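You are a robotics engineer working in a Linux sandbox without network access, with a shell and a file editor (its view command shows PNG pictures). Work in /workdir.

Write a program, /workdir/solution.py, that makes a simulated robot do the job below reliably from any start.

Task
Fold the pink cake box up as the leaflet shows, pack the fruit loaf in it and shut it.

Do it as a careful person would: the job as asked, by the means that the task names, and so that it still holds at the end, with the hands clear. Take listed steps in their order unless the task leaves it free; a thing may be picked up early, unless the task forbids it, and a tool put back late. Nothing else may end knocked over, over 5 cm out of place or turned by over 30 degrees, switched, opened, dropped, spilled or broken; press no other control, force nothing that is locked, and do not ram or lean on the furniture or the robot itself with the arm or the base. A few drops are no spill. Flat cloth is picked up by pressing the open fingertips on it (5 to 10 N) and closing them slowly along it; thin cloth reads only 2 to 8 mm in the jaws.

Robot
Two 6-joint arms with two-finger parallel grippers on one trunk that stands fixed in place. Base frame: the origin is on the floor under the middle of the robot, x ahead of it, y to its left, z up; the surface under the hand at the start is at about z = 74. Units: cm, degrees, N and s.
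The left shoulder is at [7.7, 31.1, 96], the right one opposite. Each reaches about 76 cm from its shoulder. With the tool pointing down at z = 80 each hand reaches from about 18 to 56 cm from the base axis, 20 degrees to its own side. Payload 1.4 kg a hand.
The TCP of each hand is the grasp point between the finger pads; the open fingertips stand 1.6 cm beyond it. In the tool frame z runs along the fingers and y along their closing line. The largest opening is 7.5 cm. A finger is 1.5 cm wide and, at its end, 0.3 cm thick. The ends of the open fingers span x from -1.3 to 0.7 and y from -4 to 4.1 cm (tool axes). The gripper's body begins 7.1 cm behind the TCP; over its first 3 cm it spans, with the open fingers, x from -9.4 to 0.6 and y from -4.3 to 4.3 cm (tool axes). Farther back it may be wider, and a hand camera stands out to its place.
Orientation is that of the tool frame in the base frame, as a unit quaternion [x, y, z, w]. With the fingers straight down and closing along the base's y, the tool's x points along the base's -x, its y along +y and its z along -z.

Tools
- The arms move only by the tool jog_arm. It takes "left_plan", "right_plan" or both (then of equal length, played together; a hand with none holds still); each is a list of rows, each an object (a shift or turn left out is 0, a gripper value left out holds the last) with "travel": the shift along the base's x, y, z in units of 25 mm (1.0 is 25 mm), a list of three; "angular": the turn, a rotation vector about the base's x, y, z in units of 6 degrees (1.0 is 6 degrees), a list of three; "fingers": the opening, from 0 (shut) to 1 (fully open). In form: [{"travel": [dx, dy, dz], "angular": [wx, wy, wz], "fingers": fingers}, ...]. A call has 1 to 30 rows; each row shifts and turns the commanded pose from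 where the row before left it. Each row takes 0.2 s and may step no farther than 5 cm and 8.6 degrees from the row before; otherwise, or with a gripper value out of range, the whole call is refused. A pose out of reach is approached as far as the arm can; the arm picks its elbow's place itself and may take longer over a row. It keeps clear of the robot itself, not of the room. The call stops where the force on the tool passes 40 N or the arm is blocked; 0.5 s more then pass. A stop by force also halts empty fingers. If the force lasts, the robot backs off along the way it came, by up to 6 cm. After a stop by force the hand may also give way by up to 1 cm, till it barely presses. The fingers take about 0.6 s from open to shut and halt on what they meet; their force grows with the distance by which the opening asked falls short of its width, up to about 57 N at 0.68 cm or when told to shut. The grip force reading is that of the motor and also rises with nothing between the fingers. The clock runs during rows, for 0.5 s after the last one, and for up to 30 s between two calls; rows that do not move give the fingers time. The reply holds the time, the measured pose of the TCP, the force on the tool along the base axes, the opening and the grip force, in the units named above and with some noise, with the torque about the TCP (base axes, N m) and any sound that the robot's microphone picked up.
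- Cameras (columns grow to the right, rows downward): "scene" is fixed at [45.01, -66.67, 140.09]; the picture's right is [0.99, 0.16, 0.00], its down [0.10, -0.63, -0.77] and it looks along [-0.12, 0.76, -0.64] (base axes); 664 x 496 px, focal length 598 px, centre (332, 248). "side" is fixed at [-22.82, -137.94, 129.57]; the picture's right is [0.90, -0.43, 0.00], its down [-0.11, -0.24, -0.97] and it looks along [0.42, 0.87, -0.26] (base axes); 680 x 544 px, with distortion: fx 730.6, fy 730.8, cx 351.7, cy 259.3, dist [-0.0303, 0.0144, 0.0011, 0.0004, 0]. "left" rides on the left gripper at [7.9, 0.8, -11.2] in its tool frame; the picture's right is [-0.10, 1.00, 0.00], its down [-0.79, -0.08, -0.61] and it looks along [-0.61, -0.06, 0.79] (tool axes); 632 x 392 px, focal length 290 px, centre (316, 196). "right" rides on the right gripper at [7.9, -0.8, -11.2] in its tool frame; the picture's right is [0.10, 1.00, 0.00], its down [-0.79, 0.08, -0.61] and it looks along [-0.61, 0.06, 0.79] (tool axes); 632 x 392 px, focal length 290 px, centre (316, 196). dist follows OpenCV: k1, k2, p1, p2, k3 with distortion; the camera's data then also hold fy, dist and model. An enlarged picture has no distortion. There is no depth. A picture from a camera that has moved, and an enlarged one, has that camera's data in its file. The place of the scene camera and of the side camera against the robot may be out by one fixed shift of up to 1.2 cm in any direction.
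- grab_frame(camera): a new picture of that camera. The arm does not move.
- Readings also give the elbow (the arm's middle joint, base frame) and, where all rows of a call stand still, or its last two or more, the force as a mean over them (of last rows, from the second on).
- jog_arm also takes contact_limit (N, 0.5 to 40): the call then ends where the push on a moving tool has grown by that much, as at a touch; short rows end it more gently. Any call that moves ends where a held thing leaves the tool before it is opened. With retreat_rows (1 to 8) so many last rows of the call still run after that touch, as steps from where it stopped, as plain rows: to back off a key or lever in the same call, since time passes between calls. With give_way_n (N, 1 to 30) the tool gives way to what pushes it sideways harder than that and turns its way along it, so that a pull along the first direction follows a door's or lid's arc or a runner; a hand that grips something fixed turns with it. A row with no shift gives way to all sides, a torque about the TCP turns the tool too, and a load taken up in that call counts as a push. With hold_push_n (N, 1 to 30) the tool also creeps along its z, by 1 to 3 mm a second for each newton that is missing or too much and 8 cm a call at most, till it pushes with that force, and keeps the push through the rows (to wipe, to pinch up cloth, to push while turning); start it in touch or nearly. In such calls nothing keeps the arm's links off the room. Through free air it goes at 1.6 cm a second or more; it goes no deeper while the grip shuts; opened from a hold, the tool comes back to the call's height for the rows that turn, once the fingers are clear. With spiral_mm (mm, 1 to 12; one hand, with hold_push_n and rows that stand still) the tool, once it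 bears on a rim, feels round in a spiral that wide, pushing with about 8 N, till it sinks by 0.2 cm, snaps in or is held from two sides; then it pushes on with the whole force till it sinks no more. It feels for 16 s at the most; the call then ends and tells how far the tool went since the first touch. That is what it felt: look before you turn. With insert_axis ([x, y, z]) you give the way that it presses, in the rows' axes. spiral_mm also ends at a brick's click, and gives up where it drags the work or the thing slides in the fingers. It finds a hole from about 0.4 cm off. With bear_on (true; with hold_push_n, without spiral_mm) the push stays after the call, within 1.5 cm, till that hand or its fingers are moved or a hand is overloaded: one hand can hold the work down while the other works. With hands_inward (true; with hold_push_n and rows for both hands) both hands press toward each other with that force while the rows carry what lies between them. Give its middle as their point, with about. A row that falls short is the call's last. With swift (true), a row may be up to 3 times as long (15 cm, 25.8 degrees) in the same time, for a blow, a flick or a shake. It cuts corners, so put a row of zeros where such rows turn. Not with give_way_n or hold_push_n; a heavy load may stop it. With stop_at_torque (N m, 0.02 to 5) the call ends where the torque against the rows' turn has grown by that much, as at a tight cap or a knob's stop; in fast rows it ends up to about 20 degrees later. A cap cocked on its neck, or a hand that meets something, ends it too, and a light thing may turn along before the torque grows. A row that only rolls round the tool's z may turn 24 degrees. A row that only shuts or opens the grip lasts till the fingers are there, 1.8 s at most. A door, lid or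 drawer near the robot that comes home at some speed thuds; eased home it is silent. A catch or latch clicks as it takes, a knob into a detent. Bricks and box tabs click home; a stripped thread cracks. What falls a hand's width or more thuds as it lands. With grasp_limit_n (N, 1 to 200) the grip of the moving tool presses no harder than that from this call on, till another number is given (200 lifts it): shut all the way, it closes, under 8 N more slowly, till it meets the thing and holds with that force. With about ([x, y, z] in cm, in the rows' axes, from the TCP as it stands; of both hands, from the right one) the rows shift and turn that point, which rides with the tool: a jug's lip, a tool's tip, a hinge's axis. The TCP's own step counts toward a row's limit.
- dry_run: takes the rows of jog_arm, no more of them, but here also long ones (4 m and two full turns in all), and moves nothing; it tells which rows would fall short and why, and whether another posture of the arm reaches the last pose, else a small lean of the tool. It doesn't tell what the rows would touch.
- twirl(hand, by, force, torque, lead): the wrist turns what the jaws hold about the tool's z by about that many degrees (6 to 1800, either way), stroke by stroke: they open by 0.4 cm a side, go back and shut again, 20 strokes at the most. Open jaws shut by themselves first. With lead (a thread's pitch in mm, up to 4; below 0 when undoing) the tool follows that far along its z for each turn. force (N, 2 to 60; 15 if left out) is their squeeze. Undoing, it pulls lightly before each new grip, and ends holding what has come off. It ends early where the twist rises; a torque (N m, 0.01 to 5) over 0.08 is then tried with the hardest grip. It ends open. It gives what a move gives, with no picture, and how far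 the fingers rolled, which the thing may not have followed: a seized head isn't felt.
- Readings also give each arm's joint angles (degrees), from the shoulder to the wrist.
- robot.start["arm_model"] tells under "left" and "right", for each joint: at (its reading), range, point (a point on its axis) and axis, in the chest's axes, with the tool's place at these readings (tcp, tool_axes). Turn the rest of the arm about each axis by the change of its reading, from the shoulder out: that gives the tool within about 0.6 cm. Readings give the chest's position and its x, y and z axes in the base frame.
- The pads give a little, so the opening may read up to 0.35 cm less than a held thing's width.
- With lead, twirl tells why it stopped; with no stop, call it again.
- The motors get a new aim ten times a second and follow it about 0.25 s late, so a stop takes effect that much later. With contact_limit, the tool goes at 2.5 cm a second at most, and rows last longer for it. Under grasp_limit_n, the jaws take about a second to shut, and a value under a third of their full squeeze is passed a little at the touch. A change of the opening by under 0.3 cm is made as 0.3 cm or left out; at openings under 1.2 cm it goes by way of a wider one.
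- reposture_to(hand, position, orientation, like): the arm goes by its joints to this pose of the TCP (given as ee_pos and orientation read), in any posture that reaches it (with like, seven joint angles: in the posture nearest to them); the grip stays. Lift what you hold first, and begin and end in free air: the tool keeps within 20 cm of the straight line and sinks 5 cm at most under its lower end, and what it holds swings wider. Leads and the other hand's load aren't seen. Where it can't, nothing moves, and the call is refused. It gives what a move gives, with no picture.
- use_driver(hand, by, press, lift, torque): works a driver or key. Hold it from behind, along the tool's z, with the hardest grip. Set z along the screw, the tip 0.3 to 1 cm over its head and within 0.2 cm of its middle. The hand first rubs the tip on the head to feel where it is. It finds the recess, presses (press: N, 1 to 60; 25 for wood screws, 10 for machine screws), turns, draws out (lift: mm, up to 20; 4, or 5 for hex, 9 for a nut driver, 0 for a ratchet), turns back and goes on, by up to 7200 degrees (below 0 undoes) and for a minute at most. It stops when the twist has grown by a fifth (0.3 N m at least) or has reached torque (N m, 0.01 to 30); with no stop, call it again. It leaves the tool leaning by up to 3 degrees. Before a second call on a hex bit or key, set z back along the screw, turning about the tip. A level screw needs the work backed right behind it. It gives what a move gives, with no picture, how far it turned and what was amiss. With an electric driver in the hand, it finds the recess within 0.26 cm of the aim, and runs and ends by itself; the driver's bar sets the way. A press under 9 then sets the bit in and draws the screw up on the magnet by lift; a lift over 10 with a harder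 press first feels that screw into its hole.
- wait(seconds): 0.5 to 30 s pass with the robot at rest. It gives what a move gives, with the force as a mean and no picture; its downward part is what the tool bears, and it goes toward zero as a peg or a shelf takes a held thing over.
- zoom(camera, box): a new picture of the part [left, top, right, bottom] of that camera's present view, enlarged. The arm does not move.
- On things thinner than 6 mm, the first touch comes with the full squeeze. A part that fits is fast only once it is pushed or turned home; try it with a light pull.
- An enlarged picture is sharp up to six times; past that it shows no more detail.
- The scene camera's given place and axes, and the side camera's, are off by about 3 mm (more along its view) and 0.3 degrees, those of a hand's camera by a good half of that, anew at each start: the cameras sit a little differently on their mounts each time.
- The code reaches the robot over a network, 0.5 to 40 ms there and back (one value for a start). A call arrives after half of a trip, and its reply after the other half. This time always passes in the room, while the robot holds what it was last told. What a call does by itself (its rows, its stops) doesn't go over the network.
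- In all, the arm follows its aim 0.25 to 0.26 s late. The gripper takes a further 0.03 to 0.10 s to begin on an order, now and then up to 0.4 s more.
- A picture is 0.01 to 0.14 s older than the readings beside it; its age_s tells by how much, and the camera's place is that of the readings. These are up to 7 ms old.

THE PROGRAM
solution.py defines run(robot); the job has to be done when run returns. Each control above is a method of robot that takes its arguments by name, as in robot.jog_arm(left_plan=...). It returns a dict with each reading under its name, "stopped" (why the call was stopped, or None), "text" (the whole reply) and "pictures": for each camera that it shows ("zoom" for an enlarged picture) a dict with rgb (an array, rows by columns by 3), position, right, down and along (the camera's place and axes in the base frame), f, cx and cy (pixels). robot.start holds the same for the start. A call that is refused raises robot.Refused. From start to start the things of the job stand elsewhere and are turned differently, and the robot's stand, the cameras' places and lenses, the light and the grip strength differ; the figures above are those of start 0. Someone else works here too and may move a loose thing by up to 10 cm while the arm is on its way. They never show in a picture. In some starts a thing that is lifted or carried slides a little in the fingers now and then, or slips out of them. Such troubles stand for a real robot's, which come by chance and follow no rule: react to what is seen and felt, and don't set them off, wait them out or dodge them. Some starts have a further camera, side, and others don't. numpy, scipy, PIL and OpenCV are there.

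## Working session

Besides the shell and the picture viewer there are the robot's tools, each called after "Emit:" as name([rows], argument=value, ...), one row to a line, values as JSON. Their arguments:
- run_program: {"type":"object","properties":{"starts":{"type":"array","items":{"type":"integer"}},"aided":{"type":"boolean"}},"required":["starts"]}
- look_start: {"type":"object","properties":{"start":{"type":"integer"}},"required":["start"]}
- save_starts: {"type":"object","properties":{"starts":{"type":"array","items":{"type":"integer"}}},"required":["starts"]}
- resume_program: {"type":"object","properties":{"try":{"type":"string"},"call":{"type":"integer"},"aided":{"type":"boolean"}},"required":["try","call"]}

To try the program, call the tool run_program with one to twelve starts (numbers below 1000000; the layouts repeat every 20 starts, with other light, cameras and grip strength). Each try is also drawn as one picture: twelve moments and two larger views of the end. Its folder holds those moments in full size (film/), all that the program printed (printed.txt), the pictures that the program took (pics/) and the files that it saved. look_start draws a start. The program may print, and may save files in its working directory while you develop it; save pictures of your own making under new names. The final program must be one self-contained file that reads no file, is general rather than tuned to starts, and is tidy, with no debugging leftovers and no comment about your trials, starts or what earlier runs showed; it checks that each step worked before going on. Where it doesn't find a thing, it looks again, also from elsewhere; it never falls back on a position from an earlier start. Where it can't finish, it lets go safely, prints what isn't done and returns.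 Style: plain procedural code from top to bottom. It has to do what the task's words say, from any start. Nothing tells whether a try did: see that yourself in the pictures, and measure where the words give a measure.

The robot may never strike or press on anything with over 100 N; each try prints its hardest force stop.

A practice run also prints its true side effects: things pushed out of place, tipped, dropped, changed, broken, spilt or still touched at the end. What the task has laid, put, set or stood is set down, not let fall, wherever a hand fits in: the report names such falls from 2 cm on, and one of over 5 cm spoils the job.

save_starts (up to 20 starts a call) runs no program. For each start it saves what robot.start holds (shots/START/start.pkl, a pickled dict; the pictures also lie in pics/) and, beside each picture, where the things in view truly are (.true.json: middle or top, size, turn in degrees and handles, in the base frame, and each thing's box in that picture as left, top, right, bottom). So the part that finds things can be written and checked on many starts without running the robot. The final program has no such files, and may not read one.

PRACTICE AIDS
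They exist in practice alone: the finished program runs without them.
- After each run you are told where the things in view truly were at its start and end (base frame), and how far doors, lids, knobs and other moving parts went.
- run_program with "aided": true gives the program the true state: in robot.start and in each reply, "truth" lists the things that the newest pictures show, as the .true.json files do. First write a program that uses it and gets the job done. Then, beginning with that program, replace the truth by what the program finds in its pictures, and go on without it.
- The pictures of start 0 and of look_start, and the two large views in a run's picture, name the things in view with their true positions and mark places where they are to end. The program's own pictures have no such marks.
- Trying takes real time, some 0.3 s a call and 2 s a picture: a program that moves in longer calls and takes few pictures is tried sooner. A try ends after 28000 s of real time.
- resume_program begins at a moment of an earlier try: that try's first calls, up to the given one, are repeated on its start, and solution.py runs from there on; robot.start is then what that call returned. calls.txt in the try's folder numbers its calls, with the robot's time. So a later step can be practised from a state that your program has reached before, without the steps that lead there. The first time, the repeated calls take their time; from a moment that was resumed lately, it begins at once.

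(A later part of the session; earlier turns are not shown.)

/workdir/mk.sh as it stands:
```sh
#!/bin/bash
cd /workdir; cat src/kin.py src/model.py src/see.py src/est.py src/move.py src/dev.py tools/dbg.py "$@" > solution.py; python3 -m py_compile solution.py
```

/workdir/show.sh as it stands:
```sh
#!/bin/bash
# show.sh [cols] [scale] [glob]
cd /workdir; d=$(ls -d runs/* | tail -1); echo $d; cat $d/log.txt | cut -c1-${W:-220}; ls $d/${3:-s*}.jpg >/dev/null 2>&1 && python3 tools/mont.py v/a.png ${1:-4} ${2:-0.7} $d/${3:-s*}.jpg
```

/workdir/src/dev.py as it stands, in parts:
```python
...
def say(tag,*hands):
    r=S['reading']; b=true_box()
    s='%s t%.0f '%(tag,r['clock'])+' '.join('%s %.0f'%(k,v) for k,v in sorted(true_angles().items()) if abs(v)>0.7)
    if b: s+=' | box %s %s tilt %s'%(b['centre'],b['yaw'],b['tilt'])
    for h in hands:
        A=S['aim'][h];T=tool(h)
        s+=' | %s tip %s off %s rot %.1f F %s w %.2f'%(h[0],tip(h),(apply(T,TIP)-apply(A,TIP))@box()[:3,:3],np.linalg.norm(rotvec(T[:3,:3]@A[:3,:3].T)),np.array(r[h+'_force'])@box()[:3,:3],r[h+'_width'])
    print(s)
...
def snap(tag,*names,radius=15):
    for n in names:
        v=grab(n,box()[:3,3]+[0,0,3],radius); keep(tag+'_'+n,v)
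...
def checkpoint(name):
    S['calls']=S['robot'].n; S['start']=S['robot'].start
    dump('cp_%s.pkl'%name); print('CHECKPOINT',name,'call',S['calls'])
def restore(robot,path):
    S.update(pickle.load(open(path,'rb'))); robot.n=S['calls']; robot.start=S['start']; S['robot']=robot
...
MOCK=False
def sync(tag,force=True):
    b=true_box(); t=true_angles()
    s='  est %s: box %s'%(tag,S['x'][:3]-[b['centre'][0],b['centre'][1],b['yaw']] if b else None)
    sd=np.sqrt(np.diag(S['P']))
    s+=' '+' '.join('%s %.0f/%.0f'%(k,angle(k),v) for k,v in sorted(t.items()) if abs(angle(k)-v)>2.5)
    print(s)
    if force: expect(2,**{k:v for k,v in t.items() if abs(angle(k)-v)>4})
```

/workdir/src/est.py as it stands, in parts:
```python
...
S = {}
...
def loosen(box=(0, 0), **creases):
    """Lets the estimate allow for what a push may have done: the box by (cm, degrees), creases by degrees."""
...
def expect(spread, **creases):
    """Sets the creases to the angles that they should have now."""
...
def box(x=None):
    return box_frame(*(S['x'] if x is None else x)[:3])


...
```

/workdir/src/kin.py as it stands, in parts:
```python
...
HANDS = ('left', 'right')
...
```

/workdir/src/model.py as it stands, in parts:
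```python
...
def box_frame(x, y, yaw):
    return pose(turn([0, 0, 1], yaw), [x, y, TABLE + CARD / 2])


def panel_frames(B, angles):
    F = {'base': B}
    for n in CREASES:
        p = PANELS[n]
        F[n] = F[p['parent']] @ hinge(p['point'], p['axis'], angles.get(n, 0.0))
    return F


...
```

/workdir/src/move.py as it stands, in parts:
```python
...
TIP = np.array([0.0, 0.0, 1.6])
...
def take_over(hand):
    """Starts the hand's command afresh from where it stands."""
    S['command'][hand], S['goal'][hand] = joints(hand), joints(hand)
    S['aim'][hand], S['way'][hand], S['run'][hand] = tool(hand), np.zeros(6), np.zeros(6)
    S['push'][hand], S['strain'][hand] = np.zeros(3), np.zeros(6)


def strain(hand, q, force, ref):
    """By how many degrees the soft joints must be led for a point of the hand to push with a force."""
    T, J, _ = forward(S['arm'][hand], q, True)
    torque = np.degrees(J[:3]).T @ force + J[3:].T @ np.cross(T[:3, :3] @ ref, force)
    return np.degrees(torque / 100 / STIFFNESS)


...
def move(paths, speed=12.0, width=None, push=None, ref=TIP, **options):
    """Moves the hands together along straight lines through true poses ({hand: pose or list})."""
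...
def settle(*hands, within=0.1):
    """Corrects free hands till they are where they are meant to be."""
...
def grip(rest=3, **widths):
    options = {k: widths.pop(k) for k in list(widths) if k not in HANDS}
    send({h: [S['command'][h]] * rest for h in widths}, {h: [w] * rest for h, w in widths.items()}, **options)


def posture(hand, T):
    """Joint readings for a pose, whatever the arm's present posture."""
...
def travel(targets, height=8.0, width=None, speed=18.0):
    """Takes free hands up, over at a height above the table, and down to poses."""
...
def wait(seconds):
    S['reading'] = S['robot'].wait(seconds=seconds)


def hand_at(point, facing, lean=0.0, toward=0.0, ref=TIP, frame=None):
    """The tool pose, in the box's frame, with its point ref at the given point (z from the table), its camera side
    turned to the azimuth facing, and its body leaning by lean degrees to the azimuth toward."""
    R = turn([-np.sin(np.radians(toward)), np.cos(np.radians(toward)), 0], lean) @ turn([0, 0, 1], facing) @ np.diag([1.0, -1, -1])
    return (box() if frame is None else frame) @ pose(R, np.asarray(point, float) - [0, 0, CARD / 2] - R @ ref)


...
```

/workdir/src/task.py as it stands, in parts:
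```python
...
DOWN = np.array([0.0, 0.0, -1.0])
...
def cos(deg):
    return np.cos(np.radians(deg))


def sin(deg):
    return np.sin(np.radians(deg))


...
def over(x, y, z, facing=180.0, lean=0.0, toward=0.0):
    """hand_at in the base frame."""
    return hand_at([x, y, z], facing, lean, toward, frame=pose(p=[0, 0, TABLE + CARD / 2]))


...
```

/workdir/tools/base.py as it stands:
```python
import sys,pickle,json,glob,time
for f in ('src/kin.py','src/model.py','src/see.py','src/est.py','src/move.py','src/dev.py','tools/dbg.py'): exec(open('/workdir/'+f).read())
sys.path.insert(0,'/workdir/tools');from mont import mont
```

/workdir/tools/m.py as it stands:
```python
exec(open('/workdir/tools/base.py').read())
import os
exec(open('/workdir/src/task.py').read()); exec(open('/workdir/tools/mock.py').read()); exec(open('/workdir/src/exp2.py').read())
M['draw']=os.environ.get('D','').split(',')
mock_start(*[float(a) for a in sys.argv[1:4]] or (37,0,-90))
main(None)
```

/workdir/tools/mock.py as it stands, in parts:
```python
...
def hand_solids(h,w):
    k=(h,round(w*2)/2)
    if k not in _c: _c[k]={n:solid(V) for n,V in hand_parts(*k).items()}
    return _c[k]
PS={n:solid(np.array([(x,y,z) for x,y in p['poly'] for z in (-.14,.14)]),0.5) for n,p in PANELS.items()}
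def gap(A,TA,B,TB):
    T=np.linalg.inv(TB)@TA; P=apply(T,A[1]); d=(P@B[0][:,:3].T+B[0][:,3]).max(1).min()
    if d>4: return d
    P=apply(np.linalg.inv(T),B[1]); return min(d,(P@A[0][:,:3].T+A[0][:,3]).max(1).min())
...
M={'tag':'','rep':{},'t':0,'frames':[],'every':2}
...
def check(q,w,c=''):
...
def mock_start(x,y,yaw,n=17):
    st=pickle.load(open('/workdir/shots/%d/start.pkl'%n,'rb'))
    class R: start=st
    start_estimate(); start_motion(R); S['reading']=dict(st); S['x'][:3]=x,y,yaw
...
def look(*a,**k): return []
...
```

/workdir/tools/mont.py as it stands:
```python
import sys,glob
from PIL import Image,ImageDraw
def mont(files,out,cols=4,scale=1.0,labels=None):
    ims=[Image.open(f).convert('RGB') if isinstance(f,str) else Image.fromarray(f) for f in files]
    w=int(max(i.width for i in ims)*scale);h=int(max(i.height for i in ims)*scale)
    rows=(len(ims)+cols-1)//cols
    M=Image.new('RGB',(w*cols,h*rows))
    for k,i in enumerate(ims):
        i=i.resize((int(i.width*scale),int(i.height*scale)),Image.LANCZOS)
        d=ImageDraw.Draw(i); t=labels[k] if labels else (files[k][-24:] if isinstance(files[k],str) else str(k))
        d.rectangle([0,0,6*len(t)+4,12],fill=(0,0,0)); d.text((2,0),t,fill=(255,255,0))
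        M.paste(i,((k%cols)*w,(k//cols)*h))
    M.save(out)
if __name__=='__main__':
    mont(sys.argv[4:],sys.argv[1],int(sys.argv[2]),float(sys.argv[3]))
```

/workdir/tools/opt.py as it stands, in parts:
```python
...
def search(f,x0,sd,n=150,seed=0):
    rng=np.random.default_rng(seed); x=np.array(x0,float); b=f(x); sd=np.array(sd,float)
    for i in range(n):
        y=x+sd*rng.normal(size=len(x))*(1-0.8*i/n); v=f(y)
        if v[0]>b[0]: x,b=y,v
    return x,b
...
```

```bash
cd /workdir; for r in 039 040; do cut -c1-230 runs/${r}_start17/log.txt; sed -n '/^def main/,$p' runs/${r}_start17/solution.py; done
```

```text
lim20 f20 t299 bearL -2 bearR -5 fearL 90 fearR 90 front 90 inner 120 sideL 88 sideR 88 top 59 | box [38.3, -3.4, 74.2] 0.0 tilt 0 | r tip [-2.61 -4.75  1.93] off [-0.01  0.06  0.08] rot 0.5 F [-0.42  2.1  25.1 ] w 0.83
38.1
lim20 f30 t301 bearL -2 bearR -5 fearL 90 fearR 90 front 90 inner 120 sideL 88 sideR 88 top 60 | box [38.4, -3.4, 74.2] 0.0 tilt 0 | r tip [-2.95 -4.99  1.48] off [-0.35 -0.18 -0.37] rot 1.0 F [-1.8   0.08 34.  ] w 0.83
37.9
lim12 f30 t304 bearL -2 bearR -5 fearL 90 fearR 90 front 90 inner 119 sideL 88 sideR 88 top 60 | box [38.4, -3.4, 74.2] 0.0 tilt 0 | r tip [-2.94 -4.99  1.48] off [-0.34 -0.18 -0.37] rot 1.0 F [-1.61  0.88 34.3 ] w 0.83
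38.3
lim8 f26 t306 bearL -2 bearR -5 fearL 90 fearR 90 front 90 inner 119 sideL 88 sideR 88 top 60 | box [38.4, -3.4, 74.2] 0.0 tilt 0 | r tip [-2.53 -4.69  1.94] off [0.07 0.12 0.09] rot 0.4 F [-2.11  0.78 21.4 ] w 0.83
38.4
opened t310 bearL -2 bearR -5 fearL 90 fearR 90 front 89 inner 108 sideL 88 sideR 88 top 49 | box [38.4, -4.0, 74.2] 0.0 tilt 0 | r tip [-2.61 -4.59  2.06] off [-0.01  0.22  0.21] rot 0.6 F [ 1.38  1.61 -1.4 ] w 2.46
def main(robot):
    restore(robot,'/workdir/runs/038_start17/cp_squeezed.pkl')
    hand='right'
    for lim,f in ((20,20),(20,30),(12,30),(8,26)):
        grip(4, **{hand: 0}, slips=3, grasp_limit_n=lim)
        move({hand:S['aim'][hand]},push={hand:f*DOWN},slips=3)
        say('lim%d f%d'%(lim,f),hand); print(S['reading']['right_gripper_force'])
    snap('end','side','right')
    move({hand:S['aim'][hand]},slips=3)
    grip(4, **{hand: 2.5}); say('opened',hand)
lim12 t303 bearL -2 bearR -5 fearL 90 fearR 90 front 90 inner 120 sideL 88 sideR 88 top 59 | box [38.4, -3.5, 74.2] 0.0 tilt 0 | r tip [-2.6  -4.7   2.13] off [-0.    0.11  0.28] rot 0.4 F [1.08 1.81 0.3 ] w 0.90
lim12 f20 t305 bearL -2 bearR -5 fearL 90 fearR 90 front 90 inner 119 sideL 88 sideR 88 top 60 | box [38.6, -3.6, 74.1] 0.0 tilt 0 | r tip [-2.27 -4.95  0.21] off [ 0.33 -0.14 -1.64] rot 0.9 F [ 0.89  1.21 18.4 ] w 0.91
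11.1
lim12 t315 back -1 bearL -2 bearR -5 fearL 90 fearR 90 front 90 inner 120 sideL 88 sideR 88 top 59 | box [38.1, -4.0, 75.3] 0.0 tilt 1 | r tip [-2.81 -5.23  1.67] off [-0.21 -0.42 -0.18] rot 1.2 F [-0.11  1.3   0.1 ] w 0.90
lim12 f30 t317 bearL -2 bearR -5 fearL 90 fearR 90 front 90 inner 119 sideL 88 sideR 88 top 60 | box [38.3, -4.1, 74.1] 0.0 tilt 0 | r tip [-2.68 -5.43  0.17] off [-0.08 -0.62 -1.68] rot 1.1 F [-0.49 -0.61 27.8 ] w 0.91
15.3
lim7 t324 back -1 bearL -2 bearR -5 fearL 90 fearR 90 front 90 inner 120 sideL 88 sideR 88 top 59 | box [38.0, -4.2, 75.4] 0.0 tilt 1 | r tip [-2.91 -5.37  1.69] off [-0.31 -0.56 -0.16] rot 1.3 F [-0.31  0.9  -1.  ] w 0.88
lim7 f20 t325 bearL -2 bearR -5 fearL 90 fearR 90 front 90 inner 120 sideL 88 sideR 88 top 60 | box [38.3, -4.1, 74.1] 0.0 tilt 0 | r tip [-2.6  -5.46  0.27] off [ 0.   -0.65 -1.58] rot 1.3 F [ 0.09  0.7  16.6 ] w 0.90
19.6
opened t329 back 1 bearL -2 bearR -5 fearL 90 fearR 90 flap 1 front 89 inner 112 lid 1 sideL 88 sideR 88 top 50 | box [38.0, -5.1, 74.9] 0.0 tilt 3 | r tip [-2.94 -5.47  1.71] off [-0.34 -0.66 -0.14] rot 1.3 F [-1.2   0.09 -2.  ] 
def main(robot):
    restore(robot,'/workdir/runs/038_start17/cp_squeezed.pkl')
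    hand='right'
    for lim,f in ((12,20),(12,30),(7,20)):
        move({hand:S['aim'][hand]},slips=3)
        grip(4, **{hand: 1.4}, slips=3)
        grip(8, **{hand: 0}, slips=3, grasp_limit_n=lim)
        say('lim%d'%(lim),hand)
        move({hand:S['aim'][hand]},push={hand:f*DOWN},slips=3)
        say('lim%d f%d'%(lim,f),hand); print(S['reading']['right_gripper_force'])
    snap('end','side','right')
    move({hand:S['aim'][hand]},slips=3)
    grip(4, **{hand: 2.5}); say('opened',hand)
```

```bash
cd /workdir; cat > src/exp3.py <<'EOF'
def main(robot):
    restore(robot,'/workdir/runs/047_start17/cp_low.pkl')
    hand='right'
    move({hand: hand_at([-2.6,-4.7,1.3],180)}, 2, width={hand: 2.0}, slips=3)
    say('up', hand)
    for w in (1.0,0,0.97,0.66):
        grip(5, **{hand: w}, slips=3)
        say('w%.2f'%w, hand); print(S['reading']['right_gripper_force'])
    move({hand: hand_at([-2.6,-4.7,1.0],180)}, 2, push={hand:28*DOWN}, slips=3)
    say('drive', hand)
    grip(5, **{hand: 0.97}, slips=3)
    say('eased', hand); print(S['reading']['right_gripper_force'])
    move({hand: hand_at([-2.6,-4.7,0.3],180)}, 2, push={hand:8*DOWN}, slips=3)
    grip(5, **{hand: 3}, slips=3)
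    say('opened', hand)
EOF
./mk.sh src/task.py src/exp3.py
```

```text
(no output)
```

Emit:
resume_program(try="047_start17", call=157, aided=true)

```text
start 17: the program ran to its end; ended at 312 s after 11 calls; force stops 0; side effects: cake box is still touched; picture: runs/048_start17/film.png
truly, at the start (base frame, cm): pink cake box middle [37.4, 1.9, 74.1], turned -100.0 degrees; fruit loaf middle [40.1, -21.6, 75.5], turned -105.0 degrees; pink cake box inside top [37.5, 1.9, 74.3], turned -100.0 degrees; pink cake box right side middle [35.6, -8.2, 74.1], turned to -0.0 degrees (shut 90.0, open 0.0); pink cake box right back ear middle [43.2, -9.6, 74.1], turned to 0.0 degrees (shut 90.0, open 0.0); pink cake box right front ear middle [27.9, -6.8, 74.1], turned to -0.0 degrees (shut 90.0, open 0.0); pink cake box right lid wing middle [50.9, -9.6, 74.1], turned to 0.0 degrees (shut 90.0, open 0.0); cake box leaflet middle [65.9, 44.6, 87.3], turned -92.0 degrees; pink cake box back wall middle [45.1, 0.5, 74.1], turned to -0.0 degrees (shut 90.0, open 0.0); pink cake box front wall middle [29.7, 3.3, 74.1], turned to -0.0 degrees (shut 90.0, open 0.0); pink cake box lid middle [52.3, -0.7, 74.1], turned to -0.0 degrees (shut 90.0, open 0.0); pink cake box wall top middle [26.7, 3.8, 74.1], turned to -0.0 degrees (shut 90.0, open 0.0); pink cake box inner wall middle [23.8, 4.4, 74.1], turned to -0.0 degrees (shut 90.0, open 0.0); pink cake box lid flap middle [59.0, -1.9, 74.1], turned to -0.0 degrees (shut 90.0, open 0.0); pink cake box left front ear middle [31.6, 13.4, 74.1], turned to -0.0 degrees (shut 90.0, open 0.0); pink cake box left side middle [39.2, 12.1, 74.1], turned to -0.0 degrees (shut 90.0, open 0.0)
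truly, at the end (base frame, cm): pink cake box middle [38.0, -3.3, 74.1], turned -1.0 degrees; fruit loaf middle [39.7, -25.3, 75.5], turned -151.0 degrees; pink cake box inside top [38.0, -3.1, 74.3], turned -1.0 degrees; pink cake box front wall middle [38.0, -8.5, 76.8], turned to 89.5 degrees (shut 90.0, open 0.0); pink cake box inner wall middle [38.0, -7.8, 76.9], turned to 97.8 degrees (shut 90.0, open 0.0); pink cake box left front ear middle [33.2, -8.1, 76.8], turned to 89.6 degrees (shut 90.0, open 0.0); pink cake box wall top middle [38.0, -8.1, 79.5], turned to 81.3 degrees (shut 90.0, open 0.0); pink cake box right front ear middle [42.7, -8.2, 76.8], turned to 89.6 degrees (shut 90.0, open 0.0); pink cake box left side middle [30.3, -3.2, 76.8], turned to 89.3 degrees (shut 90.0, open 0.0); pink cake box right side middle [45.7, -3.4, 76.8], turned to 89.4 degrees (shut 90.0, open 0.0); pink cake box lid middle [38.3, 11.8, 74.2], turned to -0.1 degrees (shut 90.0, open 0.0); pink cake box left back ear middle [30.3, 4.6, 76.8], turned to -2.3 degrees (shut 90.0, open 0.0); pink cake box left lid wing middle [29.3, 12.2, 74.2], turned to 0.2 degrees (shut 90.0, open 0.0); pink cake box lid flap middle [38.4, 18.7, 74.2], turned to 0.2 degrees (shut 90.0, open 0.0); pink cake box back wall middle [38.1, 4.5, 74.2], turned to 0.1 degrees (shut 90.0, open 0.0); pink cake box right back ear middle [46.1, 4.3, 76.8], turned to -5.1 degrees (shut 90.0, open 0.0)
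truly, parts that move: pink cake box right side turns from 90 (shut) to 0 (open) degrees: -0 at the start, -0 to 90 on the way, 89.4 at the end; pink cake box right back ear turns from 90 (shut) to 0 (open) degrees: 0 at the start, -5.1 to 0 on the way, -5.1 at the end; pink cake box right front ear turns from 90 (shut) to 0 (open) degrees: -0 at the start, -0 to 101.1 on the way, 89.6 at the end; pink cake box right lid wing turns from 90 (shut) to 0 (open) degrees: 0 at the start, 0 to 0 on the way, 0 at the end; pink cake box back wall turns from 90 (shut) to 0 (open) degrees: -0 at the start, -0.4 to 0.4 on the way, 0.1 at the end; pink cake box front wall turns from 90 (shut) to 0 (open) degrees: -0 at the start, -0 to 91.2 on the way, 89.5 at the end; pink cake box lid turns from 90 (shut) to 0 (open) degrees: -0 at the start, -0.1 to 0.3 on the way, -0.1 at the end; pink cake box wall top turns from 90 (shut) to 0 (open) degrees: -0 at the start, -0 to 97.2 on the way, 81.3 at the end
```

```bash
cd /workdir; W=600 ./show.sh 4 0.7 | tail -18
```

```text
  NOTE 158 stopped in row 4 (right hand): the held thing left the tool; the commanded pose is now the measured one
  slip stop
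up t297 bearL -2 bearR -5 fearL 90 fearR 90 front 89 inner 89 sideL 89 sideR 90 top 79 | box [37.8, -4.1, 74.7] 0.0 tilt 2 | r tip [-3.33 -4.65  1.15] off [-0.73  0.05 -0.15] rot 1.4 F [-0.79 -1.31 -2.3 ] w 2.02
  NOTE 160 stopped in row 2 (right hand): the held thing left the tool; the commanded pose is now the measured one
  slip stop
w1.00 t300 bearL -2 bearR -5 fearL 90 fearR 90 front 90 inner 100 sideL 89 sideR 89 top 79 | box [37.9, -3.5, 74.3] -1.0 tilt 1 | r tip [-3.18 -4.54  1.42] off [-0.58  0.16  0.12] rot 1.3 F [-0.49 -1.21 -1.9 ] w 1.02
1.4
  NOTE 162 heard: click, click
w0.00 t301 bearL -2 bearR -5 fearL 90 fearR 90 front 90 inner 100 sideL 89 sideR 89 top 80 | box [37.9, -3.5, 74.4] -1.0 tilt 0 | r tip [-3.17 -4.51  1.45] off [-0.57  0.19  0.15] rot 1.3 F [ 0.2  0.3 -3.1] w 0.85
57.8
w0.97 t304 bearL -2 bearR -5 fearL 90 fearR 90 front 90 inner 99 sideL 89 sideR 89 top 81 | box [37.9, -3.4, 74.2] -1.0 tilt 0 | r tip [-3.16 -4.48  1.47] off [-0.56  0.22  0.17] rot 1.2 F [ 0.81 -0.79 -2.5 ] w 0.96
4.1
w0.66 t305 bearL -2 bearR -5 fearL 90 fearR 90 front 90 inner 99 sideL 89 sideR 89 top 81 | box [38.0, -3.4, 74.2] -1.0 tilt 0 | r tip [-3.15 -4.46  1.5 ] off [-0.55  0.24  0.2 ] rot 1.2 F [ 0.11 -0.7  -0.5 ] w 0.88
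31.9
drive t307 bearL -2 bearR -5 fearL 90 fearR 90 front 90 inner 99 sideL 89 sideR 89 top 81 | box [38.0, -3.4, 74.2] -1.0 tilt 0 | r tip [-3.29 -4.75  0.96] off [-0.69 -0.05 -0.04] rot 1.4 F [-1.69 -1.42 33.2 ] w 0.88
eased t309 bearL -2 bearR -5 fearL 90 fearR 90 front 90 inner 98 sideL 89 sideR 89 top 81 | box [38.0, -3.4, 74.1] -1.0 tilt 0 | r tip [-2.69 -4.54  0.11] off [-0.09  0.16 -0.89] rot 0.3 F [ 0.33 -2.8  29.8 ] w 1.10
11.0
opened t312 bearL -2 bearR -5 fearL 90 fearR 90 front 90 inner 98 sideL 89 sideR 89 top 81 | box [38.0, -3.3, 74.1] -1.0 tilt 0 | r tip [-2.61 -5.07  0.25] off [-0.01 -0.37 -0.05] rot 1.0 F [ 2.22 -1.68 14.  ] w 2.96
```

```bash
cd /workdir
tail -12 runs/044_start17/calls.txt
cat > src/exp2.py <<'EOF'
def hold_front(z=3.8):
    at = lambda z: hand_at([-2.6, -4.8, z], 180)
    travel({'right': at(7.5)}, 7.5, width={'right': 3})
    look('right'); sync('hold')
    move({'right': [at(7.5), at(z)]}, 6, free=True)
    grip(4, right=0)
    say('held', 'right')

def ear_path(s, last):
    out=[]
    for a in np.linspace(-25, last, 10):
        d, n = np.array([-sin(a), cos(a)]), np.array([cos(a), sin(a)])
        p = np.array([7.65, 4.82]) + 4.3 * d + [1.5, 0.5] * n
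        out.append((hand_at([s * p[0], p[1], 3.8], 180, 40, 120), box()[:3, :2] @ (-n * [s, 1]) * 2.5 * (a > 0)))
    return [o[0] for o in out], [o[1] for o in out]

def main(robot):
    if MOCK:
        expect(1,sideR=89,sideL=89,fearR=90,fearL=90,front=90,top=90,inner=90); travel({'left':over(36,15,12),'right':over(36,-15,12)})
    else:
        restore(robot,'/workdir/runs/044_start17/cp_rolled.pkl'); robot.n=178; S['reading']=robot._r.start
        for h in HANDS: take_over(h)
        expect(1,sideR=89,sideL=89,fearR=90,fearL=90,front=90,top=88,inner=91); loosen((0.5,1))
    hold_front()
    checkpoint('held')
    for s,last,holds in ((-1,178,(0.5,)),(1,120,(0.5,10,30,120))):
        path,push=ear_path(s,last)
        travel({'left':path[0]},7.5,width={'left':0})
        say('start','left')
        for i,t in enumerate(holds):
            k=0 if i==0 else 3
            move({'left':path[k:]},6,push={'left':push[k:]})
            say('over','left')
            for _ in range(int(np.ceil(t/30))): wait(min(t,30))
            say('held %s'%t,'left')
            move({'left':path[:1:-1]},8)
            say('back','left')
            wait(5); say('later')
    snap('end','side','left')
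EOF
python3 tools/m.py 38.5 -3.5 0
```

```text
170 306.5 s jog_arm
171 310.0 s jog_arm
172 310.9 s jog_arm
173 312.0 s jog_arm
174 312.9 s jog_arm
175 314.2 s jog_arm
176 315.5 s jog_arm
177 316.8 s jog_arm
178 316.8 s zoom
179 316.9 s grab_frame
180 319.7 s jog_arm
181 320.6 s jog_arm
held         t8  | rf-1/front -0.3, rf-1/top -0.3, rf+1/inner -0.3, rf-1/fearL -0.2
start        t13 ped -2.8 l; | rf-1/front -0.3, rf-1/top -0.3, rf+1/inner -0.3, rf-1/fearL -0.2
over         t18 hands 1.7 rail/rail; ped -2.8 l; Chands 1.8 rail/rail; Cped 0.6 l; | lf+1/sideL 0.1, rf-1/front -0.3, rf-1/top -0.3, rf+1/inner -0.3, rf-1/fearL -0.2
held 0.5     t18  | lf+1/sideL 0.1, rf-1/front -0.3, rf-1/top -0.3, rf+1/inner -0.3, rf-1/fearL -0.2
back         t22 hands 1.7 rail/rail; ped 0.1 l; | lf+1/bearL -0.3, rf-1/front -0.3, rf-1/top -0.3, rf+1/inner -0.3, rf-1/fearL -0.2
later        t27  | lf+1/bearL -0.3, rf-1/front -0.3, rf-1/top -0.3, rf+1/inner -0.3, rf-1/fearL -0.2
start        t31 ped 0.2 l; | rf-1/front -0.3, rf-1/top -0.3, rf+1/inner -0.3, rf-1/fearL -0.2
over         t36 Chands 2.5 rail/rail; | rf-1/front -0.3, rf-1/top -0.3, rf+1/inner -0.3, rf-1/fearL -0.2
held 0.5     t36  | rf-1/front -0.3, rf-1/top -0.3, rf+1/inner -0.3, rf-1/fearL -0.2
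back         t38  | lf-1/bearR -0.3, rf-1/front -0.3, rf-1/top -0.3, rf+1/inner -0.3, rf-1/fearL -0.2
later        t43  | lf-1/bearR -0.3, rf-1/front -0.3, rf-1/top -0.3, rf+1/inner -0.3, rf-1/fearL -0.2
over         t47 Chands 2.5 rail/rail; | rf-1/front -0.3, rf-1/top -0.3, rf+1/inner -0.3, rf-1/fearL -0.2
held 10      t57  | rf-1/front -0.3, rf-1/top -0.3, rf+1/inner -0.3, rf-1/fearL -0.2
back         t59  | lf-1/bearR -0.3, rf-1/front -0.3, rf-1/top -0.3, rf+1/inner -0.3, rf-1/fearL -0.2
later        t64  | lf-1/bearR -0.3, rf-1/front -0.3, rf-1/top -0.3, rf+1/inner -0.3, rf-1/fearL -0.2
over         t67 Chands 2.5 rail/rail; | rf-1/front -0.3, rf-1/top -0.3, rf+1/inner -0.3, rf-1/fearL -0.2
held 30      t97  | rf-1/front -0.3, rf-1/top -0.3, rf+1/inner -0.3, rf-1/fearL -0.2
back         t100  | lf-1/bearR -0.3, rf-1/front -0.3, rf-1/top -0.3, rf+1/inner -0.3, rf-1/fearL -0.2
later        t104  | lf-1/bearR -0.3, rf-1/front -0.3, rf-1/top -0.3, rf+1/inner -0.3, rf-1/fearL -0.2
over         t108 Chands 2.5 rail/rail; | rf-1/front -0.3, rf-1/top -0.3, rf+1/inner -0.3, rf-1/fearL -0.2
held 120     t228  | rf-1/front -0.3, rf-1/top -0.3, rf+1/inner -0.3, rf-1/fearL -0.2
back         t230  | lf-1/bearR -0.3, rf-1/front -0.3, rf-1/top -0.3, rf+1/inner -0.3, rf-1/fearL -0.2
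later        t235  | lf-1/bearR -0.3, rf-1/front -0.3, rf-1/top -0.3, rf+1/inner -0.3, rf-1/fearL -0.2
```

```bash
cd /workdir; cat >> tools/opt.py <<'EOF'
def st(h,T,w=0,F=(0,0,0),ref=TIP,skip=()):
    q=posture(h,T)
    return None if q is None else (q,q+strain(h,q,np.array(F,float),ref),w,T,skip)
def score(states,verbose=False):
    """states: list of (left st, right st, angles); margin over limits"""
    out=[]; M['tag']='o'; M['rep'].pop('o',None); miss=sum((l is None)+(r is None) for l,r,_ in states)
    if miss: return -10-miss,'reach '+str([i for i,(l,r,_) in enumerate(states) if l is None or r is None])
    for l,r,ang in states:
        check({'left':l[0],'right':r[0]},{'left':l[2],'right':r[2]})
        if np.abs(l[0]-l[1]).max()+np.abs(r[0]-r[1]).max()>0.5: check({'left':l[1],'right':r[1]},{'left':l[2],'right':r[2]},'C')
        for h,s in zip(HANDS,(l,r)):
            rg=S['arm'][h]['range']; room=np.minimum(s[1]-rg[:,0],rg[:,1]-s[1])-[0,0,8,0,0,0]
            out.append(((room.min()-6)/4,h[0]+'j%d'%(room.argmin()+1)))
            if ang is not None:
                for n,F in panel_frames(box(),ang).items():
                    if n not in s[4]: out.append((min(gap(a,s[3],PS[n],F) for m,a in hand_solids(h,s[2]).items())*2-0.6,h[0]+n))
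    lim={'Chands':3.5,'Carms':5,'Cped':2.5,'hands':3.5,'arms':5,'ped':3,'table':1}
    out+=[(v[0]-lim[k],k+' '+v[1]) for k,v in M['rep']['o'].items()]
    if verbose:
        d={}
        for v,k in sorted(out): d.setdefault(k,round(float(v),1))
        print(list(d.items())[:7])
    return min(out)
TRAY=dict(sideR=89,sideL=89,fearR=90,fearL=90,front=90,top=90,inner=90)
WALL=('front','top','inner','fearL','fearR','base')
EOF
cat > /tmp/a.py <<'EOF'
exec(open('/workdir/tools/opt.py').read())
mock_start(40,-4,0)
yaw=float(sys.argv[1])
def states(x,s):
    S['x'][:3]=41,-4,yaw
    r=st('right',hand_at([-2.6,-4.8,1.0],180),0.9,skip=WALL)
    out=[]
    for a in (-25,60,130,178):
        d, n = np.array([-sin(a), cos(a)]), np.array([cos(a), sin(a)])
        p = np.array([7.65, 4.82]) + 3.8 * d + [1.5, 0.5] * n
        e='bearR' if s>0 else 'bearL'
        out.append((st('left',hand_at([s*p[0],p[1],3.8],*x),0,box()[:3,:2]@(-n*[s,1])*3,skip=(e,'side'+e[-1])),r,dict(TRAY,bearL=90*(s>0))))
    return out
for s in (-1,1):
    x,b=search(lambda x:score(states(x,s)),[170,40,100],[10,5,10],60)
    print(yaw,s,x,b); score(states(x,s),True)
for x in ([180,45,105],[180,50,100],[170,45,100]):
    print(x,[score(states(x,s)) for s in(-1,1)])
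EOF
nproc; for y in 0 15 30; do python3 /tmp/a.py $y > /tmp/a$y.txt & done; wait; cat /tmp/a0.txt /tmp/a15.txt /tmp/a30.txt
```

```text
2
0.0 -1 [182.05  70.56  84.11] (np.float64(0.015801303181478765), 'hands f-1/rail')
[('hands f-1/rail', 0.0), ('table lrail', 0.1), ('Chands f-1/rail', 0.2), ('llid', 0.8), ('lback', 1.0), ('rsideR', 1.0), ('lbearR', 1.8)]
0.0 1 [189.02  70.56 114.39] (np.float64(-0.4830783430620853), 'Chands f-1/rail')
[('Chands f-1/rail', -0.5), ('hands f+1/u+1', -0.4), ('rsideR', 1.0), ('table lrail', 1.2), ('lback', 2.3), ('llid', 2.3), ('lwingR', 2.3)]
[180, 45, 105] [(np.float64(-1.7029756239740905), 'ped l'), (np.float64(-1.0884890727561074), 'Chands f-1/rail')]
[180, 50, 100] [(np.float64(-1.0090823110342768), 'ped l'), (np.float64(-0.9338091493319949), 'Chands f-1/rail')]
[170, 45, 100] [(np.float64(-1.394192815038874), 'hands f-1/rail'), (np.float64(-1.2975180889011186), 'hands f-1/rail')]
15.0 -1 [188.1   47.77  75.23] (np.float64(-0.9293336570714334), 'hands f-1/rail')
[('hands f-1/rail', -0.9), ('ped l', -0.8), ('Chands f-1/rail', -0.3), ('Cped l', 0.3), ('rsideR', 1.0), ('lbearR', 1.3), ('lsideR', 1.3)]
15.0 1 [171.13  61.47  66.25] (np.float64(-0.3967049090161172), 'Chands f-1/rail')
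[('Chands f-1/rail', -0.4), ('hands f-1/rail', -0.3), ('table lrail', 0.7), ('rsideR', 1.0), ('arms rwrist/hand', 3.4), ('lwingR', 3.5), ('Carms rwrist/hand', 3.7)]
[180, 45, 105] [(np.float64(-5.541121318556655), 'ped l'), (np.float64(-1.1704743127924688), 'Chands f-1/rail')]
[180, 50, 100] [(np.float64(-5.392734288683467), 'ped l'), (np.float64(-0.9720397494976583), 'Chands f-1/rail')]
[170, 45, 100] [(np.float64(-4.896566813151381), 'ped l'), (np.float64(-1.2976234340942154), 'hands f-1/rail')]
30.0 -1 [215.4   35.67  90.91] (np.float64(-1.110810911021237), 'hands f-1/rail')
[('hands f-1/rail', -1.1), ('Chands f-1/rail', -1.0), ('ped l', -1.0), ('lj6', -0.7), ('Cped l', -0.5), ('rsideR', 1.0), ('Carms rneck/hand', 2.7)]
30.0 1 [188.95  67.31 112.97] (np.float64(-0.4510334666722766), 'Chands f+1/u+1')
[('Chands f+1/u+1', -0.5), ('hands f+1/f+1', -0.4), ('lj4', 0.0), ('rsideR', 1.0), ('table lrail', 1.7), ('ped l', 2.4), ('llid', 2.7)]
[180, 45, 105] [(np.float64(-5.993665176184308), 'ped l'), (np.float64(-1.3302667557495127), 'Chands f-1/rail')]
[180, 50, 100] [(np.float64(-5.970032849322763), 'ped l'), (np.float64(-1.0450053047660655), 'Chands f-1/rail')]
[170, 45, 100] [(np.float64(-5.925138001454357), 'ped l'), (np.float64(-1.3547468295909662), 'Chands f-1/rail')]
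```

```bash
cd /workdir; sed -i 's/S\[.x.\]\[:3\]=41,-4,yaw/S["x"][:3]=42,-4,yaw/; s/+ 3.8 \* d +/+ 2.7 * d +/; s/\*3,skip/*4.5,skip/' /tmp/a.py; sed -i '/^for s in (-1,1):/,+2d' /tmp/a.py; sed -i 's/for x in (\[180,45,105\].*/for x in ([180,45,105],[180,50,100],[180,50,90],[180,55,100],[170,45,100]):/' /tmp/a.py; for y in 0 -12; do python3 /tmp/a.py $y > /tmp/a$y.txt & done; wait; cat /tmp/a0.txt /tmp/a-12.txt | sed 's/np.float64//g'
```

```text
[180, 45, 105] [((-0.28375169163289193), 'Chands f-1/rail'), ((-0.7842579468147557), 'Chands f-1/rail')]
[180, 50, 100] [((-0.11033196334835615), 'hands f-1/rail'), ((-0.5295869850111679), 'Chands f-1/rail')]
[180, 50, 90] [((-0.11125688401795042), 'hands f-1/rail'), ((-0.39142777719969946), 'Chands f-1/rail')]
[180, 55, 100] [((-0.06343935436106563), 'hands f-1/rail'), ((-0.305267721436731), 'Chands f-1/rail')]
[170, 45, 100] [((-0.6094908215318009), 'hands f-1/rail'), ((-1.000943059838578), 'Chands f-1/rail')]
[180, 45, 105] [((-0.33495950661193197), 'Chands f-1/rail'), ((-0.735019346888401), 'Chands f-1/rail')]
[180, 50, 100] [((-0.12994934707906314), 'Chands f-1/rail'), ((-0.46897582028087426), 'Chands f-1/rail')]
[180, 50, 90] [((-0.15974348505711422), 'Chands f-1/rail'), (-11, 'reach [0]')]
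[180, 55, 100] [((-0.06368140948658096), 'hands f-1/rail'), ((-0.363391415776547), 'Chands f-1/rail')]
[170, 45, 100] [((-0.6096949266730629), 'hands f-1/rail'), ((-0.854115037819807), 'Chands f-1/rail')]
```

```bash
cd /workdir; sed -i 's/-4.8,1.0\]/-4.8,4.0]/; s/+ 2.7 \* d +/+ 3.2 * d +/; s/\*4.5,skip/*4,skip/' /tmp/a.py; for y in 0 -12; do python3 /tmp/a.py $y > /tmp/a$y.txt & done; wait; cat /tmp/a0.txt /tmp/a-12.txt | sed 's/np.float64//g'
```

```text
[180, 45, 105] [((-0.44940214696656966), 'ped l'), ((0.21319567102219095), 'Chands f-1/rail')]
[180, 50, 100] [((0.2444894252852805), 'ped l'), ((0.5909809930229368), 'Chands f-1/rail')]
[180, 50, 90] [((0.7518018324158184), 'hands u-1/rail'), ((0.64458478070609), 'Chands f-1/rail')]
[180, 55, 100] [((0.11641148638733512), 'ped l'), ((0.8156021124247266), 'Chands f-1/rail')]
[170, 45, 100] [((-1.1597909965624211), 'Chands rail/rail'), ((-0.46640084264205495), 'hands rail/rail')]
[180, 45, 105] [((0.3526181050727577), 'hands f-1/rail'), ((0.1882786559201861), 'Chands f-1/rail')]
[180, 50, 100] [((0.6664212174597282), 'hands f-1/rail'), ((0.5211168556454435), 'Chands f-1/rail')]
[180, 50, 90] [((0.7517971487754949), 'hands u-1/rail'), (-11, 'reach [0]')]
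[180, 55, 100] [((0.9849885783470071), 'hands f-1/rail'), ((0.7865317647157131), 'Chands f-1/rail')]
[170, 45, 100] [((-1.175347618390405), 'Chands rail/rail'), ((-0.46656251414593086), 'hands rail/rail')]
```

```bash
cd /workdir; cat > src/exp2.py <<'EOF'
def slide_held(hand, stops, dz=0.0):
    hold = np.linalg.inv(box()) @ S['aim'][hand]
    stops = np.vstack([S['x'][:3], stops])
    move({hand: [box_frame(*p) @ hold for a, b in zip(stops, stops[1:]) for p in np.linspace(a, b, 5)[1:]]}, 8, free=True)
    settle(hand)
    S['x'][:3] = stops[-1]
    loosen((0.4, 2))

def hold_front(z=3.9):
    at = lambda z: hand_at([-2.6, -4.8, z], 180)
    travel({'right': at(7.5)}, 7.5, width={'right': 3})
    look('right'); sync('hold')
    move({'right': [at(7.5), at(z)]}, 6, free=True)
    grip(4, right=0)
    say('held', 'right')

def ear_path(s, last):
    out=[]
    for a in np.linspace(-25, last, 10):
        d, n = np.array([-sin(a), cos(a)]), np.array([cos(a), sin(a)])
        p = np.array([7.65, 4.82]) + np.interp(a,[0,150],[4.3,3.2]) * d + [1.5, 0.5] * n
        out.append((hand_at([s * p[0], p[1], 3.8], 180, 52, 100), box()[:3, :2] @ (-n * [s, 1]) * 3.5 * (a > 0)))
    return [o[0] for o in out], [o[1] for o in out]

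def main(robot):
    if MOCK:
        expect(1,sideR=89,sideL=89,fearR=90,fearL=90,front=90,top=90,inner=90); travel({'left':over(36,15,12),'right':over(36,-15,12)})
    else:
        restore(robot,'/workdir/runs/044_start17/cp_rolled.pkl'); robot.n=180; S['reading']=robot._r.start
        for h in HANDS: take_over(h)
        expect(1,sideR=89,sideL=89,fearR=90,fearL=90,front=90,top=88,inner=91); loosen((0.5,1))
    hold_front()
    slide_held('right',[(42,-4,-3)])
    look('left'); sync('slid')
    checkpoint('held')
    for s,last,holds in ((-1,178,(0.5,)),(1,125,(0.5,10,30,120))):
        path,push=ear_path(s,last)
        travel({'left':path[0]},7.5,width={'left':0})
        say('start','left')
        for i,t in enumerate(holds):
            k=0 if i==0 else 3
            move({'left':path[k:]},6,push={'left':push[k:]})
            say('over','left')
            for _ in range(int(np.ceil(t/30))): wait(min(t,30))
            say('held %s'%t,'left')
            move({'left':path[:1:-1]},8)
            say('back','left')
            wait(5); say('later')
    snap('end','side','left')
EOF
python3 tools/m.py 38.5 -3.5 0 | cut -c1-110 | head -12; ./mk.sh src/task.py src/exp2.py
```

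```text
held         t8  | rf-1/front -0.3, rf-1/top -0.3, rf+1/inner -0.3, rf-1/fearL -0.2
start        t14  | rf-1/front -0.3, rf-1/top -0.3, rf+1/inner -0.3, rf-1/fearL -0.2
over         t18  | rf-1/front -0.3, rf-1/top -0.3, rf+1/inner -0.3, rf-1/fearL -0.2
held 0.5     t19  | rf-1/front -0.3, rf-1/top -0.3, rf+1/inner -0.3, rf-1/fearL -0.2
back         t22  | lf+1/bearL -0.4, rf-1/front -0.3, rf-1/top -0.3, rf+1/inner -0.3, rf-1/fearL -0.2
later        t27  | lf+1/bearL -0.4, rf-1/front -0.3, rf-1/top -0.3, rf+1/inner -0.3, rf-1/fearL -0.2
start        t32  | rf-1/front -0.3, rf-1/top -0.3, rf+1/inner -0.3, rf-1/fearL -0.2
over         t36  | lf+1/bearR -0.1, rf-1/front -0.3, rf-1/top -0.3, rf+1/inner -0.3, rf-1/fearL -0.2
held 0.5     t36  | lf+1/bearR -0.1, rf-1/front -0.3, rf-1/top -0.3, rf+1/inner -0.3, rf-1/fearL -0.2
back         t39  | lf-1/bearR -0.1, rf-1/front -0.3, rf-1/top -0.3, rf+1/inner -0.3, rf-1/fearL -0.2
later        t44  | lf-1/bearR -0.1, rf-1/front -0.3, rf-1/top -0.3, rf+1/inner -0.3, rf-1/fearL -0.2
over         t47  | lf+1/bearR -0.1, rf-1/front -0.3, rf-1/top -0.3, rf+1/inner -0.3, rf-1/fearL -0.2
```

Emit:
resume_program(try="044_start17", call=180, aided=true)

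```text
start 17: the program ran to its end; ended at 565 s after 41 calls; force stops 0; side effects: cake box front is still touched; cake box inner is still touched; picture: runs/049_start17/film.png
truly, at the start (base frame, cm): pink cake box middle [37.4, 1.9, 74.1], turned -100.0 degrees; fruit loaf middle [40.1, -21.6, 75.5], turned -105.0 degrees; pink cake box inside top [37.5, 1.9, 74.3], turned -100.0 degrees; pink cake box right side middle [35.6, -8.2, 74.1], turned to -0.0 degrees (shut 90.0, open 0.0); pink cake box right back ear middle [43.2, -9.6, 74.1], turned to 0.0 degrees (shut 90.0, open 0.0); pink cake box right front ear middle [27.9, -6.8, 74.1], turned to -0.0 degrees (shut 90.0, open 0.0); pink cake box right lid wing middle [50.9, -9.6, 74.1], turned to 0.0 degrees (shut 90.0, open 0.0); cake box leaflet middle [65.9, 44.6, 87.3], turned -92.0 degrees; pink cake box back wall middle [45.1, 0.5, 74.1], turned to -0.0 degrees (shut 90.0, open 0.0); pink cake box front wall middle [29.7, 3.3, 74.1], turned to -0.0 degrees (shut 90.0, open 0.0); pink cake box lid middle [52.3, -0.7, 74.1], turned to -0.0 degrees (shut 90.0, open 0.0); pink cake box wall top middle [26.7, 3.8, 74.1], turned to -0.0 degrees (shut 90.0, open 0.0); pink cake box inner wall middle [23.8, 4.4, 74.1], turned to -0.0 degrees (shut 90.0, open 0.0); pink cake box lid flap middle [59.0, -1.9, 74.1], turned to -0.0 degrees (shut 90.0, open 0.0); pink cake box left front ear middle [31.6, 13.4, 74.1], turned to -0.0 degrees (shut 90.0, open 0.0); pink cake box left side middle [39.2, 12.1, 74.1], turned to -0.0 degrees (shut 90.0, open 0.0)
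truly, at the end (base frame, cm): pink cake box middle [42.1, -3.8, 74.1], turned -4.0 degrees; fruit loaf middle [39.7, -25.3, 75.5], turned -151.0 degrees; pink cake box inside top [42.1, -3.7, 74.3], turned -4.0 degrees; pink cake box wall top middle [41.8, -8.6, 79.5], turned to 88.3 degrees (shut 90.0, open 0.0); pink cake box left front ear middle [37.0, -8.3, 76.8], turned to 90.0 degrees (shut 90.0, open 0.0); pink cake box inner wall middle [41.8, -8.3, 76.8], turned to 92.2 degrees (shut 90.0, open 0.0); pink cake box front wall middle [41.8, -9.0, 76.8], turned to 90.5 degrees (shut 90.0, open 0.0); pink cake box right back ear middle [47.2, 0.6, 76.8], turned to 90.6 degrees (shut 90.0, open 0.0); pink cake box right lid wing middle [52.1, 10.9, 74.2], turned to 0.1 degrees (shut 90.0, open 0.0); pink cake box left side middle [34.4, -3.3, 76.8], turned to 89.2 degrees (shut 90.0, open 0.0); pink cake box right front ear middle [46.5, -9.0, 76.8], turned to 90.0 degrees (shut 90.0, open 0.0); pink cake box back wall middle [42.6, 4.0, 74.2], turned to 0.0 degrees (shut 90.0, open 0.0); pink cake box right side middle [49.8, -4.4, 76.8], turned to 89.2 degrees (shut 90.0, open 0.0); pink cake box left back ear middle [37.7, 1.1, 76.8], turned to 93.8 degrees (shut 90.0, open 0.0); pink cake box lid middle [43.1, 11.3, 74.2], turned to -0.0 degrees (shut 90.0, open 0.0); pink cake box lid flap middle [43.6, 18.1, 74.1], turned to 0.0 degrees (shut 90.0, open 0.0)
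truly, parts that move: pink cake box right side turns from 90 (shut) to 0 (open) degrees: -0 at the start, -0 to 89.2 on the way, 89.2 at the end; pink cake box right back ear turns from 90 (shut) to 0 (open) degrees: 0 at the start, -5.1 to 151.4 on the way, 90.6 at the end; pink cake box right front ear turns from 90 (shut) to 0 (open) degrees: -0 at the start, -0 to 90 on the way, 90 at the end; pink cake box right lid wing turns from 90 (shut) to 0 (open) degrees: 0 at the start, 0 to 0.1 on the way, 0.1 at the end; pink cake box back wall turns from 90 (shut) to 0 (open) degrees: -0 at the start, -0.1 to -0 on the way, 0 at the end; pink cake box front wall turns from 90 (shut) to 0 (open) degrees: -0 at the start, -0 to 90.5 on the way, 90.5 at the end; pink cake box lid turns from 90 (shut) to 0 (open) degrees: -0 at the start, -0.1 to -0 on the way, -0 at the end; pink cake box wall top turns from 90 (shut) to 0 (open) degrees: -0 at the start, -0 to 88.5 on the way, 88.3 at the end
```

```bash
cd /workdir; W=260 ./show.sh 4 0.7 | sed 's/fearL [0-9]* //;s/fearR [0-9]* //;s/front 90 //'
```

```text
runs/049_start17
  est hold: box [-0.13 -0.05 -0.54] 
held t328 bearL -2 bearR -5 inner 92 sideL 89 sideR 89 top 88 | box [38.6, -3.2, 74.2] 0.0 tilt 0 | r tip [-2.06 -4.56  5.18] off [0.54 0.24 1.28] rot 1.7 F [0.2 0.4 5.5] w 0.85
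  est slid: box [-0.1  -0.04 -0.29] 
CHECKPOINT held call 190
start t337 bearL -2 bearR -5 inner 92 sideL 89 sideR 89 top 88 | box [42.2, -4.1, 74.2] -3.0 tilt 0 | l tip [-11.29   8.49   3.51] off [-0.46 -0.01 -0.29] rot 0.9 F [-0.2  -0.01  1.5 ] w 0.00
over t341 bearL 172 bearR -5 inner 92 sideL 89 sideR 89 top 88 | box [42.1, -4.1, 74.1] -3.0 tilt 0 | l tip [-6.41  1.77  3.76] off [-0.37  0.13 -0.04] rot 1.4 F [ 5.85  1.04 -1.6 ] w 0.00
held 0.5 t342 bearL 172 bearR -5 inner 92 sideL 89 sideR 89 top 88 | box [42.1, -4.1, 74.1] -3.0 tilt 0 | l tip [-6.42  1.77  3.76] off [-0.38  0.13 -0.04] rot 1.4 F [ 6.14  1.15 -2.5 ] w 0.00
back t345 bearL 94 bearR -5 inner 92 sideL 89 sideR 89 top 88 | box [42.1, -4.1, 74.1] -3.0 tilt 0 | l tip [-7.47  8.85  3.8 ] off [ 0.17 -0.04  0.  ] rot 0.6 F [ 3.99 -1.37 -3.3 ] w 0.00
later t350 bearL 94 bearR -5 inner 92 sideL 89 sideR 89 top 88 | box [42.1, -4.1, 74.1] -3.0 tilt 0
start t356 bearL 94 bearR -5 inner 92 sideL 89 sideR 89 top 88 | box [42.1, -4.1, 74.1] -3.0 tilt 0 | l tip [10.41  8.68  3.61] off [-0.42  0.17 -0.19] rot 1.1 F [-4.38 -0.55  1.9 ] w 0.00
over t360 bearL 94 bearR 136 inner 92 sideL 89 sideR 89 top 88 | box [42.1, -4.0, 74.1] -3.0 tilt 0 | l tip [4.85 2.71 4.31] off [ 0.83 -0.58  0.51] rot 2.6 F [-5.66  2.58  1.9 ] w 0.00
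held 0.5 t361 bearL 94 bearR 136 inner 92 sideL 89 sideR 89 top 88 | box [42.1, -4.0, 74.1] -3.0 tilt 0 | l tip [4.86 2.7  4.32] off [ 0.85 -0.59  0.52] rot 2.6 F [-4.85  2.43  1.2 ] w 0.00
back t363 bearL 94 bearR 72 inner 92 sideL 89 sideR 89 top 88 | box [42.1, -4.0, 74.1] -3.0 tilt 0 | l tip [8.84 9.13 4.  ] off [0.32 0.05 0.2 ] rot 0.4 F [-7.03 -1.51  1.7 ] w 0.00
later t368 bearL 94 bearR 72 inner 92 sideL 89 sideR 89 top 88 | box [42.1, -4.0, 74.1] -3.0 tilt 0
over t372 bearL 94 bearR 138 inner 92 sideL 89 sideR 89 top 88 | box [42.1, -4.0, 74.1] -3.0 tilt 0 | l tip [4.98 2.69 4.24] off [ 0.96 -0.59  0.44] rot 2.6 F [-3.35  2.51  1.  ] w 0.00
held 10 t382 bearL 94 bearR 140 inner 92 sideL 89 sideR 89 top 88 | box [42.1, -4.0, 74.1] -3.0 tilt 0 | l tip [5.09 2.55 4.3 ] off [ 1.07 -0.74  0.5 ] rot 2.7 F [-3.09  1.43  1.4 ] w 0.00
back t384 bearL 94 bearR 83 inner 92 sideL 89 sideR 89 top 88 | box [42.1, -4.0, 74.1] -3.0 tilt 0 | l tip [8.74 9.01 4.13] off [ 0.22 -0.08  0.33] rot 0.5 F [-7.58 -0.54  1.4 ] w 0.00
later t390 bearL 94 bearR 83 inner 92 sideL 89 sideR 89 top 88 | box [42.1, -4.0, 74.1] -3.0 tilt 0
over t393 bearL 94 bearR 139 inner 92 sideL 89 sideR 89 top 88 | box [42.1, -4.0, 74.1] -3.0 tilt 0 | l tip [5.03 2.63 4.32] off [ 1.01 -0.66  0.52] rot 2.8 F [-3.22  1.92  1.3 ] w 0.00
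held 30 t424 bearL 94 bearR 145 inner 92 sideL 89 sideR 89 top 88 | box [42.1, -4.0, 74.1] -3.0 tilt 0 | l tip [5.18 2.35 4.38] off [ 1.16 -0.94  0.58] rot 3.3 F [-3.05  0.83  0.3 ] w 0.00
back t426 bearL 94 bearR 86 inner 92 sideL 89 sideR 89 top 88 | box [42.1, -4.0, 74.1] -3.0 tilt 0 | l tip [8.71 8.97 4.28] off [ 0.19 -0.12  0.48] rot 0.3 F [-7.02  0.2   1.9 ] w 0.00
later t432 bearL 94 bearR 86 inner 92 sideL 89 sideR 89 top 88 | box [42.1, -4.0, 74.1] -3.0 tilt 0
over t434 bearL 94 bearR 141 inner 92 sideL 89 sideR 89 top 88 | box [42.1, -4.0, 74.1] -3.0 tilt 0 | l tip [5.09 2.59 4.38] off [ 1.07 -0.7   0.58] rot 3.1 F [-4.35  2.55  0.8 ] w 0.00
held 120 t556 bearL 94 bearR 151 inner 92 sideL 89 sideR 89 top 88 | box [42.1, -3.8, 74.1] -4.0 tilt 0 | l tip [5.46 2.1  4.36] off [ 1.44 -1.18  0.56] rot 3.7 F [0.15 0.91 0.4 ] w 0.00
back t559 bearL 94 bearR 91 inner 92 sideL 89 sideR 89 top 88 | box [42.1, -3.8, 74.1] -4.0 tilt 0 | l tip [8.67 9.08 4.26] off [ 0.15 -0.01  0.46] rot 0.4 F [-6.41 -0.07  1.5 ] w 0.00
later t565 bearL 94 bearR 91 inner 92 sideL 89 sideR 89 top 88 | box [42.1, -3.8, 74.1] -4.0 tilt 0
```

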